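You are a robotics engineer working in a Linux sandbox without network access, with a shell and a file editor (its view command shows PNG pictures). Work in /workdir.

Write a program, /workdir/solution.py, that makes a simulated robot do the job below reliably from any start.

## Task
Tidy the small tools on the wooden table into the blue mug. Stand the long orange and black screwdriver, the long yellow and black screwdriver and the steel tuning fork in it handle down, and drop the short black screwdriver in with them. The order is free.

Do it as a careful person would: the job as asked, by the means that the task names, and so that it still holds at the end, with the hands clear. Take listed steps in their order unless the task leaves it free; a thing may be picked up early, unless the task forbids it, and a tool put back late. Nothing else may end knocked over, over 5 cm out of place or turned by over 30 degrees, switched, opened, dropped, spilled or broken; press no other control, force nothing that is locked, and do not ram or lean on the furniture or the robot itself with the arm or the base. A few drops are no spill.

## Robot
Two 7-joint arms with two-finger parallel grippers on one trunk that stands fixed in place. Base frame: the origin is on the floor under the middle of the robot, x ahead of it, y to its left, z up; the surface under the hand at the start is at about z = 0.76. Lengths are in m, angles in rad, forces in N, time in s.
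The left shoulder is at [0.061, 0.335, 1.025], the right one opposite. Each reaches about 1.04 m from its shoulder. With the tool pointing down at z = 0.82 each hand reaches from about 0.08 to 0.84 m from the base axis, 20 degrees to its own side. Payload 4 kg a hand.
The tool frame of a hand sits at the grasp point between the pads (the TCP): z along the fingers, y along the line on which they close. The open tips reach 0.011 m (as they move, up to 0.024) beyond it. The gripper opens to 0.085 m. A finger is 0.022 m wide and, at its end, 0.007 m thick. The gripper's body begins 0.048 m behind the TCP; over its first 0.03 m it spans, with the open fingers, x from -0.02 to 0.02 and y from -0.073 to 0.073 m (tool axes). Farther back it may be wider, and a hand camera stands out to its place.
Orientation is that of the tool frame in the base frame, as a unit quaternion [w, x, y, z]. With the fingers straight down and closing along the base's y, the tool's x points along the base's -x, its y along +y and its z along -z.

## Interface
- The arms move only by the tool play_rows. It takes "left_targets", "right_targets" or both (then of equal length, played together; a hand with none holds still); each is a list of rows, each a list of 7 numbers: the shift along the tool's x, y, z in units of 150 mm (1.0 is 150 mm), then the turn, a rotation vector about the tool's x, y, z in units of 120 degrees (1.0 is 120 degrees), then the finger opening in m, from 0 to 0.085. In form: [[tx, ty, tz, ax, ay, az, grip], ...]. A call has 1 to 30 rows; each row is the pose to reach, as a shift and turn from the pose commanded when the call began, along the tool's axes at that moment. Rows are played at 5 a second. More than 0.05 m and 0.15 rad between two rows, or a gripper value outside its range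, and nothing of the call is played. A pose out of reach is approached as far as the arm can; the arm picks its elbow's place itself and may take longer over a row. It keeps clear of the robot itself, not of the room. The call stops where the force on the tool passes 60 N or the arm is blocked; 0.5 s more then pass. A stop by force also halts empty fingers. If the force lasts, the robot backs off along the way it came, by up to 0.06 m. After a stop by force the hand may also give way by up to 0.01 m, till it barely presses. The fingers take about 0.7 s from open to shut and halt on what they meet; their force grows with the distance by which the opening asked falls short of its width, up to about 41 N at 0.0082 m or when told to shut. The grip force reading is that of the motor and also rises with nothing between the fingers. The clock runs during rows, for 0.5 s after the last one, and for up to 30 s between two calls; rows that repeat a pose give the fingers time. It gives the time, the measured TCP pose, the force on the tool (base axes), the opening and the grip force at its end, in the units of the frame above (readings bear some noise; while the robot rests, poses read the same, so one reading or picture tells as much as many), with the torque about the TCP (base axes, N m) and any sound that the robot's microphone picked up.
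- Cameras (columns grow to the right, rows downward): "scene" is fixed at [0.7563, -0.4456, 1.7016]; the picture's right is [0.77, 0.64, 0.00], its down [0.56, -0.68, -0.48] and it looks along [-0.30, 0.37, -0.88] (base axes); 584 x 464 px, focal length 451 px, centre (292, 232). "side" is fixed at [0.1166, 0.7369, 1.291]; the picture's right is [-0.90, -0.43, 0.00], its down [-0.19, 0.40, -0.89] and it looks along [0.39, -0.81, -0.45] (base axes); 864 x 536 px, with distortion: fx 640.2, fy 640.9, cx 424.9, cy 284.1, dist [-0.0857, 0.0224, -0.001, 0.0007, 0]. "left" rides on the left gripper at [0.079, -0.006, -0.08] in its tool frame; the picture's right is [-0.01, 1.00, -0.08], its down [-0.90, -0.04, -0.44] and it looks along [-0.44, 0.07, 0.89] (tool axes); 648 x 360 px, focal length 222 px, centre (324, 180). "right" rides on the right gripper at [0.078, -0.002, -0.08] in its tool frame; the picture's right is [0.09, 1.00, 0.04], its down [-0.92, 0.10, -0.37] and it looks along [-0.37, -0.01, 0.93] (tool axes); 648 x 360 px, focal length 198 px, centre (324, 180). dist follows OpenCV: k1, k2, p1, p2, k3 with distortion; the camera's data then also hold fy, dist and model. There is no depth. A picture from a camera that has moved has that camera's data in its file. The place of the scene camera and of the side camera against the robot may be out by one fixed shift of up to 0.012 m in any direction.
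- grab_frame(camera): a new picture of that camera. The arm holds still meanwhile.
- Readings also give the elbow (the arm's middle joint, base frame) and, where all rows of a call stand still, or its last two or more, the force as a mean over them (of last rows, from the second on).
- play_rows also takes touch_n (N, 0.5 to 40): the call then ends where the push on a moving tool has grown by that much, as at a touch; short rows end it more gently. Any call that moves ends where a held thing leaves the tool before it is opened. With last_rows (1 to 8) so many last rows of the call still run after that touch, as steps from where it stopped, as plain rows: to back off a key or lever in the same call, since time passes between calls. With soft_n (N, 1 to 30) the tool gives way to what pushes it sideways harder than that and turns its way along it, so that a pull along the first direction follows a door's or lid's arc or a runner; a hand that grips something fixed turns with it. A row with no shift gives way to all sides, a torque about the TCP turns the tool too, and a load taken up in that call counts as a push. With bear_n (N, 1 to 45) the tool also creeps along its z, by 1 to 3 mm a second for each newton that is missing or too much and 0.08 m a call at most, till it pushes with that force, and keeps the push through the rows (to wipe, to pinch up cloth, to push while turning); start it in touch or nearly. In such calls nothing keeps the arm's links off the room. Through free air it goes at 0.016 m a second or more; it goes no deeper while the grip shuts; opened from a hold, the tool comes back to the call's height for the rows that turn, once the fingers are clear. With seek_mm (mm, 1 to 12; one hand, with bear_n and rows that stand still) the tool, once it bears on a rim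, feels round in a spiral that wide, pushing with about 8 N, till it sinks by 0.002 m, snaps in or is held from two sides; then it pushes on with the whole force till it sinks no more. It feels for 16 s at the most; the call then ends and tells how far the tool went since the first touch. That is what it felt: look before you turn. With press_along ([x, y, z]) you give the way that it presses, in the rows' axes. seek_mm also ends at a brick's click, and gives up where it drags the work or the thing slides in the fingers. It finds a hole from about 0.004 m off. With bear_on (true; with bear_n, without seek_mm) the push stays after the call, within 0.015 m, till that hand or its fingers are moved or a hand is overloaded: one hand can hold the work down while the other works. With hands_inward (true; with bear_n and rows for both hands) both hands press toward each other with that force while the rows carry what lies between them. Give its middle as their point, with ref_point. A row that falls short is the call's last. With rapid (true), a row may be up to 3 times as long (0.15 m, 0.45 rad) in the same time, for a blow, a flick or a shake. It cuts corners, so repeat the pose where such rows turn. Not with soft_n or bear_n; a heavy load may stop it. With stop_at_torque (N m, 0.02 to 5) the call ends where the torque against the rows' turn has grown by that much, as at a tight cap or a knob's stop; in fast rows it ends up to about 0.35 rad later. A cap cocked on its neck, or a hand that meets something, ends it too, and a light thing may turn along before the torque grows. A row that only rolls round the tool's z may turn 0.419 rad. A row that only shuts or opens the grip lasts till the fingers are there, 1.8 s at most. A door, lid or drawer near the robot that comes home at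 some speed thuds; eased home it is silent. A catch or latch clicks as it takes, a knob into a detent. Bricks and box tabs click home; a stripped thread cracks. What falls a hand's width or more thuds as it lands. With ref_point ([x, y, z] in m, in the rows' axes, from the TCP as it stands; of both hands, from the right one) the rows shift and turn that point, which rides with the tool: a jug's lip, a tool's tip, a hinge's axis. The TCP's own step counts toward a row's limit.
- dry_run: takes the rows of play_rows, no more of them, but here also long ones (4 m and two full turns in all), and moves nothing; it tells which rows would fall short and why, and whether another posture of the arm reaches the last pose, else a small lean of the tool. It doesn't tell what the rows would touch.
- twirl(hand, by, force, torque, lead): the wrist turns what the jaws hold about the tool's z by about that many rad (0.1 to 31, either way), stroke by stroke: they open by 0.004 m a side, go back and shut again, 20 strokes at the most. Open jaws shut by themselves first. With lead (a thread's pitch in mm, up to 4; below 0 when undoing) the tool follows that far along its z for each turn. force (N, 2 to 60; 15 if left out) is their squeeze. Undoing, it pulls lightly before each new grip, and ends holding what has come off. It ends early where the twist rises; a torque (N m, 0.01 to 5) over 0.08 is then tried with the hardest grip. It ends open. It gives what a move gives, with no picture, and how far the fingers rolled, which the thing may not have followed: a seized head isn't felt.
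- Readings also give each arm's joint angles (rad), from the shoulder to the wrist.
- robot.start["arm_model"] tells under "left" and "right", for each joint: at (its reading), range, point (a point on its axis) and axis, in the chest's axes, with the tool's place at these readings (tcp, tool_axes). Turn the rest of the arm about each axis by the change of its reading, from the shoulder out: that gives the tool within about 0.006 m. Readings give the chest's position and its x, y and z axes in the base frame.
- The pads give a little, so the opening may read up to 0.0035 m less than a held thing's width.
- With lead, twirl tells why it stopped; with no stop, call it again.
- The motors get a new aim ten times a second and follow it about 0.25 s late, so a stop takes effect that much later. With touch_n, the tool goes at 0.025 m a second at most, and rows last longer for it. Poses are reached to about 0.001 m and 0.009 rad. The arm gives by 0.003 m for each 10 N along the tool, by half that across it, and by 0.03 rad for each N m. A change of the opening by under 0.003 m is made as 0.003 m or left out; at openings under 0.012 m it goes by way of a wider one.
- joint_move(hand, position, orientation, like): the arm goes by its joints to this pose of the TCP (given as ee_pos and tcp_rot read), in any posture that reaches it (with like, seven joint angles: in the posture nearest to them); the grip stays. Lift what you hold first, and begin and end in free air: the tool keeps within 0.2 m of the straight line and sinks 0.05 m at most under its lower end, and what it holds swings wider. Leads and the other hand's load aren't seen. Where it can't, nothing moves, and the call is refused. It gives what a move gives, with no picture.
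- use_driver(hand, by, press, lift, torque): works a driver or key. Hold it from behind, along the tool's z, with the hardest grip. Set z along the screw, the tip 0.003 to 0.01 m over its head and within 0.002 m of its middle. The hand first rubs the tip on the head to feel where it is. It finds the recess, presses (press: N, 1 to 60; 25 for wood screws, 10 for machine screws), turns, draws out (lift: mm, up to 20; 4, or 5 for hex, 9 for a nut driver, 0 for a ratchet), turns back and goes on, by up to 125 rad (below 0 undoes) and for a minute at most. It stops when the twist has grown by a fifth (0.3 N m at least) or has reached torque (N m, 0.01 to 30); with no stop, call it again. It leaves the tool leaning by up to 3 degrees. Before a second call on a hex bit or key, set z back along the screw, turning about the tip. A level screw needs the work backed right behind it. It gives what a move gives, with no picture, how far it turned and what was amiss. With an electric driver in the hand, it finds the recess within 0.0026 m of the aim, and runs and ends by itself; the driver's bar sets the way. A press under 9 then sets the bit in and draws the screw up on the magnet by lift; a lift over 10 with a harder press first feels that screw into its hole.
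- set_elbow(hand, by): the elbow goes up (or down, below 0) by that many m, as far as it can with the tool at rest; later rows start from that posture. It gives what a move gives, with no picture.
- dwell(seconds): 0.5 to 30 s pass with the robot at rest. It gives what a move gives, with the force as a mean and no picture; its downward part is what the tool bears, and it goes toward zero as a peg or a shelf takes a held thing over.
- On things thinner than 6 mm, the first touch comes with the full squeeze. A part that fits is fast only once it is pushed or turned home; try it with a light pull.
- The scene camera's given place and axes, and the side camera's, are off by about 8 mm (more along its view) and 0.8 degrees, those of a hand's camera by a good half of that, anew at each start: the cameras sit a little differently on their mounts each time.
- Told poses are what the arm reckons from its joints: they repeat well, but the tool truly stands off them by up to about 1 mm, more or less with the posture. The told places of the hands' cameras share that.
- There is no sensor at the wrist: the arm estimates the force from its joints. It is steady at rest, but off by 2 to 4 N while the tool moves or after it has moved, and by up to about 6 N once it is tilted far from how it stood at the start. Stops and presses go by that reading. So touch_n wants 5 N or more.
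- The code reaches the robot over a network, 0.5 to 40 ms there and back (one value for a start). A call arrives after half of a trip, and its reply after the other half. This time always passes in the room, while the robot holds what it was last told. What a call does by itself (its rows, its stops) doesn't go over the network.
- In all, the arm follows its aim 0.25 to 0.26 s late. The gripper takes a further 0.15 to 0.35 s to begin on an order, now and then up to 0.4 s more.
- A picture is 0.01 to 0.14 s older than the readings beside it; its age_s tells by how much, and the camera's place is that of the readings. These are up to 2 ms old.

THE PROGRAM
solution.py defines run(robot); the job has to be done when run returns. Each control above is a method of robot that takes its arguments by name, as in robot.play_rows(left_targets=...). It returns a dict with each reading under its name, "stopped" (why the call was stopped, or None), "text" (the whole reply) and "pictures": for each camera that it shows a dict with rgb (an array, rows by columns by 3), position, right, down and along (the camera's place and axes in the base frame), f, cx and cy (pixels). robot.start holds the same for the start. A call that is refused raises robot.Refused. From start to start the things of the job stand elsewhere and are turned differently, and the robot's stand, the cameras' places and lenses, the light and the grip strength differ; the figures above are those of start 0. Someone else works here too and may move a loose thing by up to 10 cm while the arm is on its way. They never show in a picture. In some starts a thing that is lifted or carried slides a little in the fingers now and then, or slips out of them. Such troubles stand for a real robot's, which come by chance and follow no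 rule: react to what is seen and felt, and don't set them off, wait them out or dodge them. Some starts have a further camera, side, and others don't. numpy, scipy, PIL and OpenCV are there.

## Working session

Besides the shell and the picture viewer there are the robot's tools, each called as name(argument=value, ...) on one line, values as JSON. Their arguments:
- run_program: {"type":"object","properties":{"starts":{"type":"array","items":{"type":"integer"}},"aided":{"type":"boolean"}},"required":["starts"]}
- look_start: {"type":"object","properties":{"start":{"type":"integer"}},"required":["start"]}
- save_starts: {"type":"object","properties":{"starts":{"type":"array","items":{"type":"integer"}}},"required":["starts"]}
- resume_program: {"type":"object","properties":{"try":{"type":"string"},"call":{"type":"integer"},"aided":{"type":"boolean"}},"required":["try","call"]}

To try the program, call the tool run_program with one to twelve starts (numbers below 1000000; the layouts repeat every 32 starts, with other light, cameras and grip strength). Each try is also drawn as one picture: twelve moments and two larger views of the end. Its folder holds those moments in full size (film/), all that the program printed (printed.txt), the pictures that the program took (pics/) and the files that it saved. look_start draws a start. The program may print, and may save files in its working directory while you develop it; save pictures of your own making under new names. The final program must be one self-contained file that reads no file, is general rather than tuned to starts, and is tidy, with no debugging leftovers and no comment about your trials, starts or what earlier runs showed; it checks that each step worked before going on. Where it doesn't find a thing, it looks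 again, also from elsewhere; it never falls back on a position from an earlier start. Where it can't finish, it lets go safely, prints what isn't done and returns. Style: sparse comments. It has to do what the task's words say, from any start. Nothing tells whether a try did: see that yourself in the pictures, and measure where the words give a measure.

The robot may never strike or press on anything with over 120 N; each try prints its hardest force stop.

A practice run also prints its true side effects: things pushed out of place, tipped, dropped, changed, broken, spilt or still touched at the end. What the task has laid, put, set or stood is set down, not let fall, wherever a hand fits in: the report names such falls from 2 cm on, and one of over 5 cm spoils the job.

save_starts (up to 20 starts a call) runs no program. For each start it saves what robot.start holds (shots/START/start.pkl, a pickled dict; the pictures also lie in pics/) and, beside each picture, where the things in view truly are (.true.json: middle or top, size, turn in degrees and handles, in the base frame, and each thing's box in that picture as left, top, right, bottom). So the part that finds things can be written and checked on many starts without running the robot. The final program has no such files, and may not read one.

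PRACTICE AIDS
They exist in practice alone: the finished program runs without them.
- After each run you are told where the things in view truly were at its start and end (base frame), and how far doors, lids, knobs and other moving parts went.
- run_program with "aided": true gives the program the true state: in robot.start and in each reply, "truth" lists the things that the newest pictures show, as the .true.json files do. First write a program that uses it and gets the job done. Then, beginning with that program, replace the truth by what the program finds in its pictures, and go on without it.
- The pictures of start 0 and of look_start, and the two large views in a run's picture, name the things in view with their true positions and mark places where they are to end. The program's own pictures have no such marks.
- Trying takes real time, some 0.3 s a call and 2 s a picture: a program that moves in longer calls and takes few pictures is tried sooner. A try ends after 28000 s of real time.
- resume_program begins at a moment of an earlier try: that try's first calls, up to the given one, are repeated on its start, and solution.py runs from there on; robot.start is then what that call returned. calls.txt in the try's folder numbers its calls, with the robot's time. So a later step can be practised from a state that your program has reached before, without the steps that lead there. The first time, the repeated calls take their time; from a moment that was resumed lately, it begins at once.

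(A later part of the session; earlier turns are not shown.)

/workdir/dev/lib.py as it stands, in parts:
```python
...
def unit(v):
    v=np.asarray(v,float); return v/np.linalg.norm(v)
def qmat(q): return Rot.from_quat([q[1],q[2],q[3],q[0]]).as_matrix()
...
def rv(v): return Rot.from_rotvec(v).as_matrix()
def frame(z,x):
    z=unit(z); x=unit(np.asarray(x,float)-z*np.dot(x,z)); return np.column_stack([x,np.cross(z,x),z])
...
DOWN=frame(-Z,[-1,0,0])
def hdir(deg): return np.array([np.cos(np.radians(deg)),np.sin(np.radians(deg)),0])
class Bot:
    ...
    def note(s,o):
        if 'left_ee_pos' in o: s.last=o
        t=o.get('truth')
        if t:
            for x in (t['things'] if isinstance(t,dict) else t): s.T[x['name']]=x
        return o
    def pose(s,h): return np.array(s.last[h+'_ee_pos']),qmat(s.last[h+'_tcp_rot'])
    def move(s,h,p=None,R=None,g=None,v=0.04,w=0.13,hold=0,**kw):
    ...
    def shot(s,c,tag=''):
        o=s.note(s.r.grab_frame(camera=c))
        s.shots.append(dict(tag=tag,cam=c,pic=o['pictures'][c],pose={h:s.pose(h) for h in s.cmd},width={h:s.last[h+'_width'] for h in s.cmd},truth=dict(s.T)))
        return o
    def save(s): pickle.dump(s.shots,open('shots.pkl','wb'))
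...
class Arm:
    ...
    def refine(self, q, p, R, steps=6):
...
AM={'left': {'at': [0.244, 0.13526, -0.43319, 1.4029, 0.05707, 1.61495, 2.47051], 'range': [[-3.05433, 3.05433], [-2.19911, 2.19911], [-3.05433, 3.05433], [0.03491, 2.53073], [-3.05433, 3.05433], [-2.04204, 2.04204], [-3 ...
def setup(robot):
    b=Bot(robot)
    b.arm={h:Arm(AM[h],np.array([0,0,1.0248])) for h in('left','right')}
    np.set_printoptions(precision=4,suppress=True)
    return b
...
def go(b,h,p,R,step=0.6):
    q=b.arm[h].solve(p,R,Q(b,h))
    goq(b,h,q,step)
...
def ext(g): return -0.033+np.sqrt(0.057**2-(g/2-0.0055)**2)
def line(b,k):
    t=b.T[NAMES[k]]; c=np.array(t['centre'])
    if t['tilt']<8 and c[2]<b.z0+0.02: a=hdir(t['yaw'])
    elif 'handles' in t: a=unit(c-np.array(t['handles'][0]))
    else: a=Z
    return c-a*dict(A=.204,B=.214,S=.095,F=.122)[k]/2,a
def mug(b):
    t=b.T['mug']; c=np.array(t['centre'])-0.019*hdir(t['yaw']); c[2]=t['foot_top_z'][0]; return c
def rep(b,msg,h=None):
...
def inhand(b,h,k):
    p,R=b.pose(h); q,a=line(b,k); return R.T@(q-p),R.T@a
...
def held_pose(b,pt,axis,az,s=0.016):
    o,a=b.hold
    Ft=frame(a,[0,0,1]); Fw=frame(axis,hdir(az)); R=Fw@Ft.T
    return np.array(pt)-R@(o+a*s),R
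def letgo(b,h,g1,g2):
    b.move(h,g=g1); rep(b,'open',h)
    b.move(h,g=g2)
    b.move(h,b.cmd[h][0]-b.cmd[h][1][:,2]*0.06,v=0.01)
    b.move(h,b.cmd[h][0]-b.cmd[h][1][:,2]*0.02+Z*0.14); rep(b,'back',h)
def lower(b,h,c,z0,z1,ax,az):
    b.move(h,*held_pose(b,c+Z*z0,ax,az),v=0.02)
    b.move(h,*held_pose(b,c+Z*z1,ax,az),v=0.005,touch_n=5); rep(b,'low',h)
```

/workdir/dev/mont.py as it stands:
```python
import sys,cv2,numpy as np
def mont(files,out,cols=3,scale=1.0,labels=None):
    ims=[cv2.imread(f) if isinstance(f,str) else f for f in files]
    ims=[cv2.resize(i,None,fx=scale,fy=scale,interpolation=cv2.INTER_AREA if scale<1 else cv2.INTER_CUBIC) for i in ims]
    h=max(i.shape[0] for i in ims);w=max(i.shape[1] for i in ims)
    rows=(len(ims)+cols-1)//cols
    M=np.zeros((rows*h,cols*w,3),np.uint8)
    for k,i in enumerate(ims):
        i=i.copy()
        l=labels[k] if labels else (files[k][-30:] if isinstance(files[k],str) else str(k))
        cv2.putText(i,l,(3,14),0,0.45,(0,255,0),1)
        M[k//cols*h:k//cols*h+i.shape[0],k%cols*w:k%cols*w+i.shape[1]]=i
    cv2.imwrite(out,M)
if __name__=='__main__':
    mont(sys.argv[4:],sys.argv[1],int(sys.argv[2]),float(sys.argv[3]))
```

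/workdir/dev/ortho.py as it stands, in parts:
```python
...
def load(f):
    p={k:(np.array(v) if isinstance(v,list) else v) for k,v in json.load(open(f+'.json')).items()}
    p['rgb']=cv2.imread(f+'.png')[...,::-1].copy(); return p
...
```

```bash
cd /workdir; tail -3 runs/012_start0/calls.txt; cp dev/lib.py solution.py; cat >> solution.py <<'E'
def run(robot):
    b=setup(robot); b.z0=0.76; h='right'; b.grip[h]=0.0
    b.shot('scene')
    b.hold=(np.array([-0.111,0,0.0212]),np.array([1.,0,0]))
    m=mug(b); c=m+hdir(192)*0.0275
    b.move(h,*held_pose(b,c+Z*0.17+hdir(192)*0.02,Z,30)); rep(b,'ready')
    go(b,'left',m+[-0.1,0.14,0.2],frame([0.5,-0.8,-0.25],Z)); b.shot('left')
    lower(b,h,c,0.14,0.022,Z,30); b.shot('left'); b.shot('right')
    letgo(b,h,0.024,0.024)
    b.shot('left'); b.shot('side')
    b.save()
E
```

```text
86 184.2 s joint_move
87 187.2 s joint_move
88 187.2 s grab_frame
```

resume_program(try="012_start0", call=87, aided=true)

```text
start 0: the program ran to its end; ended at 208 s after 17 calls; force stops 0; side effects: none; picture: runs/013_start0/film.png
truly, at the start (base frame, m): cross screwdriver middle [0.441, 0.273, 0.775], turned -16.0 degrees; mug middle [0.579, 0.101, 0.807], turned 21.0 degrees; flat screwdriver middle [0.775, -0.257, 0.775], turned 106.0 degrees; tuning fork middle [0.343, -0.081, 0.763], turned -85.0 degrees; stubby screwdriver middle [0.502, -0.011, 0.776], turned -169.0 degrees; kitchen scale tare button middle [0.46, -0.355, 0.779], slid to -0.0 (shut 0.0, open 0.002); kitchen scale middle [0.551, -0.308, 0.769], turned -95.0 degrees
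truly, at the end (base frame, m): cross screwdriver middle [0.58, 0.101, 0.868], turned 79.0 degrees; mug middle [0.579, 0.101, 0.807], turned 21.0 degrees; flat screwdriver middle [0.544, 0.097, 0.873], turned -120.0 degrees; tuning fork middle [0.505, 0.005, 0.77], turned -168.0 degrees; stubby screwdriver middle [0.559, 0.072, 0.84], turned -117.0 degrees; trumpet middle [0.537, 0.59, 0.818], turned -85.0 degrees
truly, parts that move: kitchen scale tare button slides from 0 (shut) to 2 (open) mm: -0 at the start, -0 to -0 on the way, -0 at the end; trumpet case lid turns from 0 (shut) to 92 (open) degrees: -0 at the start, -0 to -0 on the way, -0 at the end
ready mug [561.  94. 760.] 0 |A [19. -2. 22.] [19.  6. 96.] 6 |B [-14.   6.  22.] [-17.   3.  96.] 3 |S [ -1. -18. 112.] [ -6. -30.  39.] 170 |F [-43.  -8. 213.] 93 -146.0
STOP stopped in row 5 (right hand): the force on the tool changed by as much as 
low mug [561.  94. 760.] 0 F [-1.9, 0.8, 0.8] |A [19. -1. 22.] [19.  6. 96.] 5 |B [-14.   7.  22.] [-17.   4.  96.] 3 |S [ -1. -19. 111.] [ -4. -27.  38.] 173 |F [-23.  -3. 171.] 93 -145.0
open mug [561.  94. 760.] 0 F [-1.5, 1.0, 0.6] |A [19. -1. 22.] [19.  6. 96.] 5 |B [-14.   7.  22.] [-17.   4.  96.] 3 |S [ -1. -19. 111.] [ -4. -27.  38.] 173
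back mug [561.  94. 760.] 0 F [-0.8, 1.2, -1.5] |A [19. -1. 22.] [19.  6. 96.] 5 |B [-14.   7.  22.] [-17.   4.  96.] 3 |S [ -1. -19. 111.] [ -4. -27.  38.] 173
```

```bash
cd /workdir; python3 dev/mont.py /tmp/a.jpg 3 1 $(ls runs/012_start0/pics/*left.png | tail -1) $(ls runs/013_start0/pics/*{left,right}.png)
```

```text
(no output)
```

View /tmp/a.jpg

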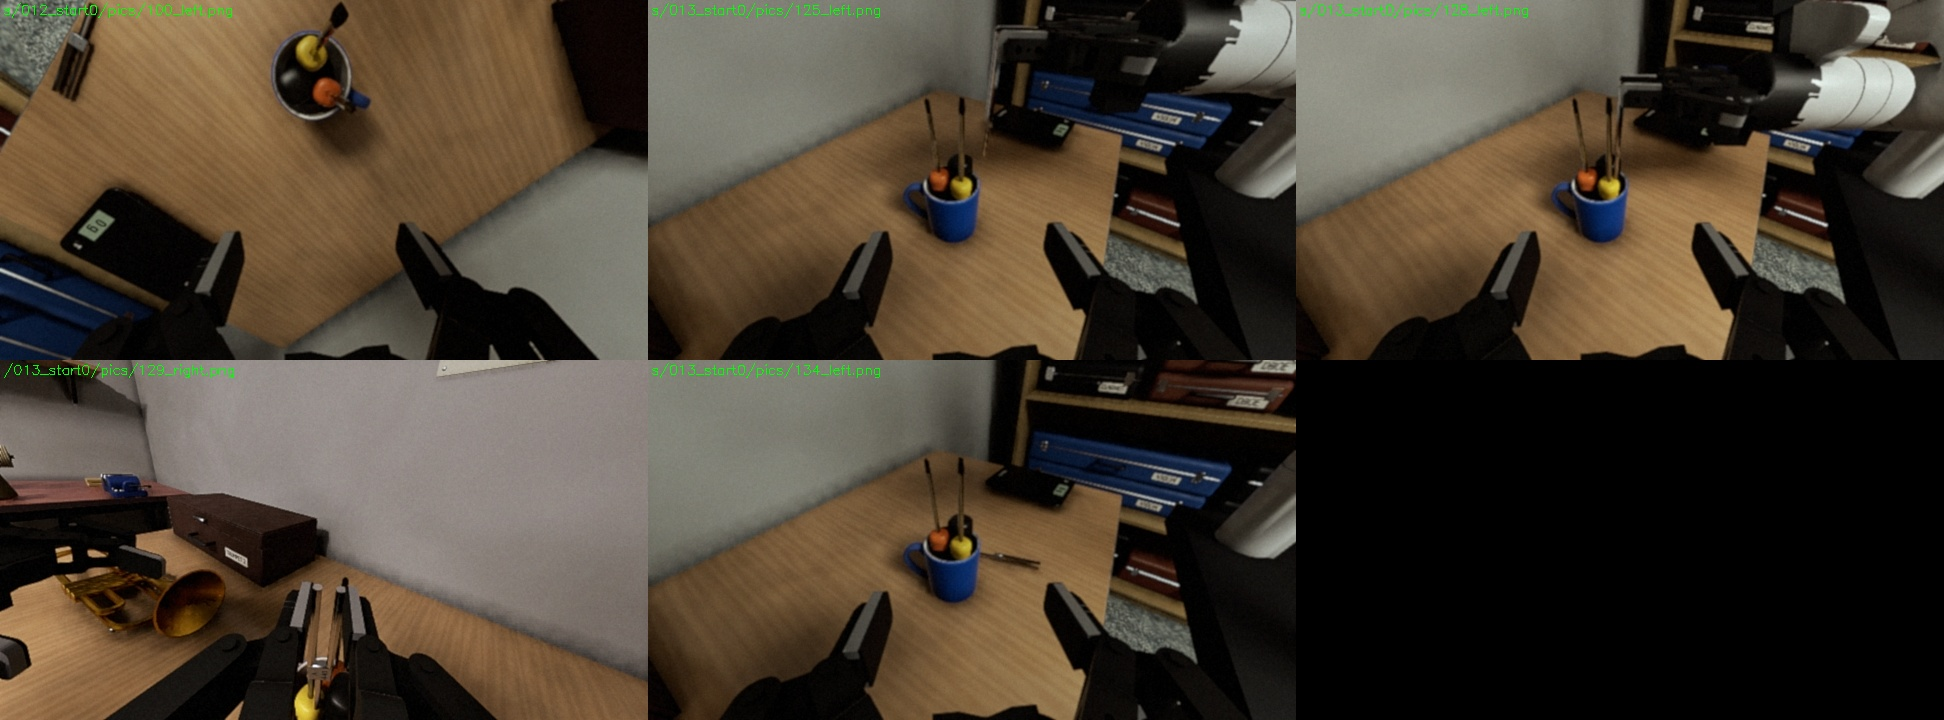

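```bash
cd /workdir; cp dev/lib.py solution.py; cat >> solution.py <<'E'
def run(robot):
    b=setup(robot); b.z0=0.76; h='right'; b.grip[h]=0.0
    b.shot('scene'); m=mug(b)
    b.move(h,[0.62,-0.15,1.05],frame(hdir(30),Z)); b.move(h,[0.68,-0.15,0.875]); b.move(h,g=0.04); b.move(h,[0.62,-0.15,0.95],g=0.0)
    rep(b,'start')
    p,a=line(b,'S'); R=frame(hdir(80)-0.5*Z,Z)
    tip=R@np.array([-0.011,0,0.0238])
    b.move(h,p+Z*0.02-tip-hdir(80)*0.05,R); b.move(h,p+Z*0.01-tip)
    b.move(h,p-Z*0.02-tip,v=0.002,touch_n=5); rep(b,'press5',h)
    b.move(h,p-Z*0.02-tip,v=0.002,touch_n=10); rep(b,'press10',h)
    b.move(h,p+Z*0.02-tip); rep(b,'up',h)
    for k in 'BA':
        q,a=line(b,k); t=q+a*0.16-R[:,2]*0.0238
        b.move(h,t-hdir(80)*0.02); b.move(h,t+hdir(80)*0.012,v=0.004); rep(b,'push'+k,h); b.move(h,t-hdir(80)*0.025);  rep(b,'rel'+k,h)
E
```

```text
(no output)
```

resume_program(try="012_start0", call=87, aided=true)

```text
start 0: the program ran to its end; ended at 212 s after 16 calls; force stops 0; side effects: none; picture: runs/014_start0/film.png
truly, at the start (base frame, m): cross screwdriver middle [0.441, 0.273, 0.775], turned -16.0 degrees; mug middle [0.579, 0.101, 0.807], turned 21.0 degrees; flat screwdriver middle [0.775, -0.257, 0.775], turned 106.0 degrees; tuning fork middle [0.343, -0.081, 0.763], turned -85.0 degrees; stubby screwdriver middle [0.502, -0.011, 0.776], turned -169.0 degrees; kitchen scale tare button middle [0.46, -0.355, 0.779], slid to -0.0 (shut 0.0, open 0.002); kitchen scale middle [0.551, -0.308, 0.769], turned -95.0 degrees
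truly, at the end (base frame, m): cross screwdriver middle [0.579, 0.114, 0.867], turned 94.0 degrees; mug middle [0.579, 0.101, 0.807], turned 22.0 degrees; flat screwdriver middle [0.548, 0.107, 0.874], turned 79.0 degrees; tuning fork middle [0.624, -0.171, 0.763], turned -150.0 degrees; stubby screwdriver middle [0.557, 0.072, 0.815], turned -104.0 degrees; trumpet middle [0.537, 0.59, 0.818], turned -85.0 degrees; kitchen scale middle [0.551, -0.308, 0.769], turned -95.0 degrees
truly, parts that move: kitchen scale tare button slides from 0 (shut) to 2 (open) mm: -0 at the start, -0 to -0 on the way, -0 at the end
off by 0.0745
start mug [561.  94. 760.] 0 |A [19. -2. 22.] [19.  6. 96.] 6 |B [-14.   6.  22.] [-17.   3.  96.] 3 |S [ -1. -18. 112.] [ -6. -30.  39.] 170
STOP stopped in row 9 (right hand): the force on the tool changed by as much as 
press5 mug [561.  94. 760.] 0 F [-1.4, 0.7, 3.0] |A [19. -1. 22.] [19.  6. 96.] 5 |B [-14.   7.  22.] [-17.   4.  96.] 3 |S [ -1. -18. 112.] [ -7. -33.  39.] 168
STOP stopped in row 7 (right hand): the force on the tool changed by as much as 
press10 mug [561.  94. 760.] 0 F [0.1, -0.6, 2.0] |A [18. -1. 23.] [20.  7. 96.] 6 |B [-15.   7.  22.] [-16.   4.  96.] 2 |S [ -1. -17. 110.] [ -7. -34.  38.] 166
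up mug [561.  94. 760.] 0 F [-0.2, 0.6, 2.2] |A [18. -1. 23.] [20.  7. 96.] 6 |B [-15.   7.  22.] [-16.   4.  96.] 2 |S [ -1. -17. 110.] [ -4. -34.  38.] 166
pushB mug [561.  94. 760.] 0 F [-1.1, -1.1, 1.0] |A [18. -2. 23.] [20.  7. 96.] 7 |B [-14.   6.  23.] [-14.  10.  97.] 3 |S [ -4. -15.  94.] [ -7. -32.  22.] 166
relB mug [561.  94. 760.] 0 F [-0.8, 0.3, 2.7] |A [18. -2. 23.] [20.  7. 96.] 7 |B [-14.   7.  23.] [-14.   9.  97.] 2 |S [ -4. -15.  94.] [ -7. -32.  22.] 166
pushA mug [562.  95. 759.] 1 F [-1.5, -0.5, 1.1] |A [18. -6. 26.] [17. 17. 97.] 18 |B [-15.   7.  24.] [-14.  13.  98.] 5 |S [ -4. -15.  88.] [ -7. -32.  16.] 166
relA mug [561.  94. 760.] 0 F [-1.7, 0.5, 0.9] |A [19. -4. 25.] [18. 17. 95.] 17 |B [-15.   7.  23.] [-14.  12.  97.] 4 |S [ -3. -15.  86.] [ -6. -32.  14.] 166
```

```bash
cd /workdir; cp dev/lib.py solution.py; cat >> solution.py <<'E'
def run(robot):
    b=setup(robot); b.z0=0.76; h='left'; b.grip[h]=0.0
    b.shot('scene'); m=mug(b)
    b.hold=H=inhand(b,h,'A')
    lower(b,h,m+hdir(30)*0.012,0.14,0.025,Z,-60)
    for tw in (20,35,50,70,-20,-35,-50,-70,100):
        m=mug(b); b.hold=inhand(b,h,'A')
        c=m+hdir(30)*0.0175+Z*0.024; t=m+hdir(30-tw)*0.0195+Z*0.075
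        b.move(h,*held_pose(b,c,unit(t-c),-60),v=0.005,w=0.04)
        b.move(h,b.cmd[h][0]-Z*0.006,v=0.002,touch_n=5); rep(b,('set',tw))
        b.move(h,g=0.025); b.move(h,b.cmd[h][0]-b.cmd[h][1][:,2]*0.04,v=0.01,hold=5); rep(b,'free')
        q,a=line(b,'A'); b.hold=H
        P,R=held_pose(b,q+a*0.016,a,-60)
        b.move(h,P-R[:,2]*0.04,R); b.move(h,P,v=0.01); b.move(h,g=0.0); b.move(h,P+Z*0.004)
E
```

```text
(no output)
```

resume_program(try="006_start0", call=9, aided=true)

```text
start 0: the program ran to its end; ended at 126 s after 75 calls; force stops 0; side effects: unit screwdriver is still touched; picture: runs/015_start0/film.png
truly, at the start (base frame, m): cross screwdriver middle [0.441, 0.273, 0.775], turned -16.0 degrees; mug middle [0.579, 0.101, 0.807], turned 21.0 degrees; flat screwdriver middle [0.775, -0.257, 0.775], turned 106.0 degrees; tuning fork middle [0.343, -0.081, 0.763], turned -85.0 degrees; stubby screwdriver middle [0.502, -0.011, 0.776], turned -169.0 degrees; kitchen scale tare button middle [0.46, -0.355, 0.779], slid to -0.0 (shut 0.0, open 0.002); kitchen scale middle [0.551, -0.308, 0.769], turned -95.0 degrees
truly, at the end (base frame, m): cross screwdriver middle [0.541, 0.081, 0.867], turned -152.0 degrees; mug middle [0.576, 0.101, 0.807], turned 32.0 degrees; flat screwdriver middle [0.775, -0.257, 0.775], turned 106.0 degrees; tuning fork middle [0.343, -0.081, 0.763], turned -85.0 degrees; stubby screwdriver middle [0.502, -0.011, 0.776], turned -169.0 degrees; kitchen scale middle [0.551, -0.308, 0.769], turned -95.0 degrees; trumpet middle [0.537, 0.59, 0.818], turned -85.0 degrees; kitchen scale tare button middle [0.46, -0.355, 0.779], slid to -0.0 (shut 0.0, open 0.002)
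truly, parts that move: kitchen scale tare button slides from 0 (shut) to 2 (open) mm: -0 at the start, -0 to -0 on the way, -0 at the end; trumpet third valve slides from 0 (shut) to 15 (open) mm: -0 at the start, -0 to -0 on the way, -0 at the end
low mug [561.  94. 760.] 0 F [-1.3, -1.2, -0.2] |A [10.  8. 25.] [10.  8. 99.] 0
STOP stopped in row 4 (left hand): the force on the tool changed by as much as w
('set', 20) mug [561.  94. 760.] 0 |A [16.  9. 24.] [21.  1. 97.] 7
free mug [561.  94. 760.] 0 |A [13.  7. 25.] [ 13. -16.  96.] 17
STOP stopped in row 4 (left hand): the force on the tool changed by as much as w
('set', 35) mug [563.  93. 759.] 0 |A [14. 12. 25.] [20. -4. 97.] 13
free mug [563.  93. 760.] 0 |A [11. 11. 25.] [ 14. -14.  95.] 20
STOP stopped in row 4 (left hand): the force on the tool changed by as much as w
('set', 50) mug [563.  90. 759.] 1 |A [13. 11. 26.] [ 18. -10.  97.] 17
free mug [562.  91. 760.] 0 |A [10. 10. 25.] [ 14. -14.  95.] 19
STOP stopped in row 4 (left hand): the force on the tool changed by as much as w
('set', 70) mug [564.  90. 759.] 2 |A [13. 14. 27.] [ 14. -15.  95.] 23
free mug [563.  91. 760.] 0 |A [10. 12. 25.] [  7. -18.  93.] 24
STOP stopped in row 4 (left hand): the force on the tool changed by as much as w
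('set', -20) mug [563.  91. 760.] 0 |A [14.  8. 23.] [11. 17. 96.] 7
free mug [563.  91. 760.] 0 |A [16.  7. 22.] [12. 12. 96.] 5
STOP stopped in row 3 (left hand): the force on the tool changed by as much as w
('set', -35) mug [563.  91. 760.] 0 |A [15. 10. 24.] [ 5. 22. 96.] 12
free mug [563.  91. 760.] 0 |A [15. 10. 24.] [ 5. 22. 96.] 12
STOP stopped in row 3 (left hand): the force on the tool changed by as much as w
('set', -50) mug [563.  91. 760.] 0 |A [14. 10. 24.] [-2. 23. 95.] 16
free mug [563.  91. 760.] 0 |A [12.  9. 26.] [-9. 25. 95.] 21
off by 0.0148
off by 0.0039
STOP stopped in row 4 (left hand): the force on the tool changed by as much as w
('set', -70) mug [563.  91. 760.] 0 |A [12.  6. 26.] [-9. 22. 95.] 21
off by 0.0369
free mug [563.  91. 760.] 0 |A [12.  6. 26.] [-13.  22.  94.] 23
off by 0.0403
off by 0.0087
STOP stopped in row 4 (left hand): the force on the tool changed by as much as w
('set', 100) mug [563.  84. 758.] 7 |A [18.  6. 30.] [  5. -23.  97.] 25
free mug [560.  91. 760.] 0 |A [12.  5. 23.] [-13. -10.  91.] 23
```

```bash
cd /workdir
cat > dev/survey.py <<'E'
SURVEY=[((0.33,0.22,1.08),(0.37,0.16),10),((0.42,0.19,1.11),(0.48,0.32),85),((0.61,0.2,1.08),(0.63,0.17),170),((0.53,0.38,1.06),(0.50,0.08),245),((0.56,0.2,1.17),(0.40,0.15),185)]
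def mount(start,h):
    p=start['pictures'][h]; R=qmat(start[h+'_tcp_rot'])
    return R.T@(p['position']-np.array(start[h+'_ee_pos'])),R.T@Rot.from_matrix(np.column_stack([p['right'],p['down'],p['along']])).as_matrix()
def spose(start,h,k):
    sg=1 if h=='left' else -1
    c,t,yaw=SURVEY[k]; c=np.array(c)*[1,sg,1]; t=np.array([t[0],t[1]*sg,0.76])
    o,M=mount(start,h)
    Rc=frame(t-c,hdir(90+sg*yaw)); R=Rc@M.T
    return c-R@o,R
E
cat dev/lib.py dev/survey.py > /tmp/k.py; cat >> /tmp/k.py <<'E'
np.set_printoptions(precision=2,suppress=True,linewidth=200)
for h in('left','right'):
  a=Arm(AM[h],np.array([0,0,1.0248]));out=[]
  for n in range(20):
    s=pickle.load(open(f'shots/{n}/start.pkl','rb'))
    q=np.array([s[h+'_joint angles']]);p0,R0=np.array(s[h+'_ee_pos']),DOWN;mm=9
    for k in range(5):
        p,R=spose(s,h,k); r=Rot.from_matrix(R0.T@R).as_rotvec()
        for f in np.linspace(0,1,12): q,ok=a.refine(q,p0+(p-p0)*f,R0@rv(r*f),3); mm=min(mm,np.minimum(q-a.lo,a.hi-q).min()) if k else 9
        p0,R0=p,R
        if n==0: print(h,p,q,ok)
    out.append(mm)
  print(np.array(out))
E
python3 /tmp/k.py
cat dev/lib.py dev/survey.py > solution.py; cat >> solution.py <<'E'
def run(robot):
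    b=setup(robot)
    for k in range(5):
        T={h:spose(robot.start,h,k) for h in b.cmd}
        D={h:(b.cmd[h][1].T@(T[h][0]-b.cmd[h][0]),Rot.from_matrix(b.cmd[h][1].T@T[h][1]).as_rotvec()) for h in T}
        n=int(np.ceil(max(max(np.linalg.norm(d)/0.04,np.linalg.norm(r)/0.13) for d,r in D.values())))
        o=b.note(robot.play_rows(**{h+'_targets':[[*map(float,d*i/n/0.15),*map(float,r*i/n/np.radians(120)),0.085] for i in list(range(1,n+1))+[n]] for h,(d,r) in D.items()}))
        e=[round(float(np.linalg.norm(b.pose(h)[0]-T[h][0])),4) for h in T]
        b.cmd=T
        if o['stopped'] or max(e)>0.003: print(k,o['stopped'],e); b.cmd={h:b.pose(h) for h in T}
        b.shot('left');b.shot('right')
        if k in(0,):
            for c in('scene','side'):
                if c in robot.start['pictures']: b.shot(c)
    pickle.dump(robot.start,open('start.pkl','wb'))
    b.save()
E
```

```text
left [0.38 0.21 0.98] [[-0.14  0.38 -0.28  1.75 -0.27  1.33  2.98]] [ True]
left [0.44 0.26 1.02] [[ 0.01  0.08 -0.09  1.87 -0.1   0.99  1.64]] [ True]
left [0.58 0.2  0.97] [[ 0.47  0.31  0.25  1.91 -0.06  0.39 -0.08]] [ True]
left [0.51 0.28 1.01] [[ 0.23  0.41  0.5   1.56 -0.52  1.34 -0.87]] [ True]
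left [0.49 0.19 1.08] [[ 0.56  0.28  0.29  1.41 -0.05  1.39 -0.4 ]] [ True]
[0.08 0.3  0.33 0.24 0.13 0.05 0.05 0.2  0.22 0.59 0.19 0.18 0.13 0.18 0.05 0.13 0.31 0.32 0.16 0.42]
right [ 0.38 -0.21  0.98] [[-0.42  0.39 -0.69  1.76 -0.1   1.25  2.71]] [ True]
right [ 0.44 -0.26  1.03] [[-0.25  0.12 -0.46  1.82  0.06  1.06  1.39]] [ True]
right [ 0.57 -0.2   0.97] [[ 0.16  0.32 -0.12  1.83  0.1   0.54 -0.27]] [ True]
right [ 0.51 -0.28  1.02] [[-0.1   0.39  0.09  1.55 -0.45  1.31 -1.01]] [ True]
right [ 0.48 -0.18  1.09] [[ 0.22  0.32 -0.13  1.33  0.01  1.48 -0.55]] [ True]
[0.35 0.23 0.27 0.57 0.14 0.49 0.26 0.55 0.51 0.38 0.18 0.36 0.05 0.55 0.24 0.45 0.29 0.05 0.35 0.2 ]
```

```bash
cd /workdir; sed -i 's/(0.37,0.16),10)/(0.37,0.16),25)/; s/(0.48,0.32),85)/(0.48,0.32),95)/' solution.py dev/survey.py
```

```text
(no output)
```

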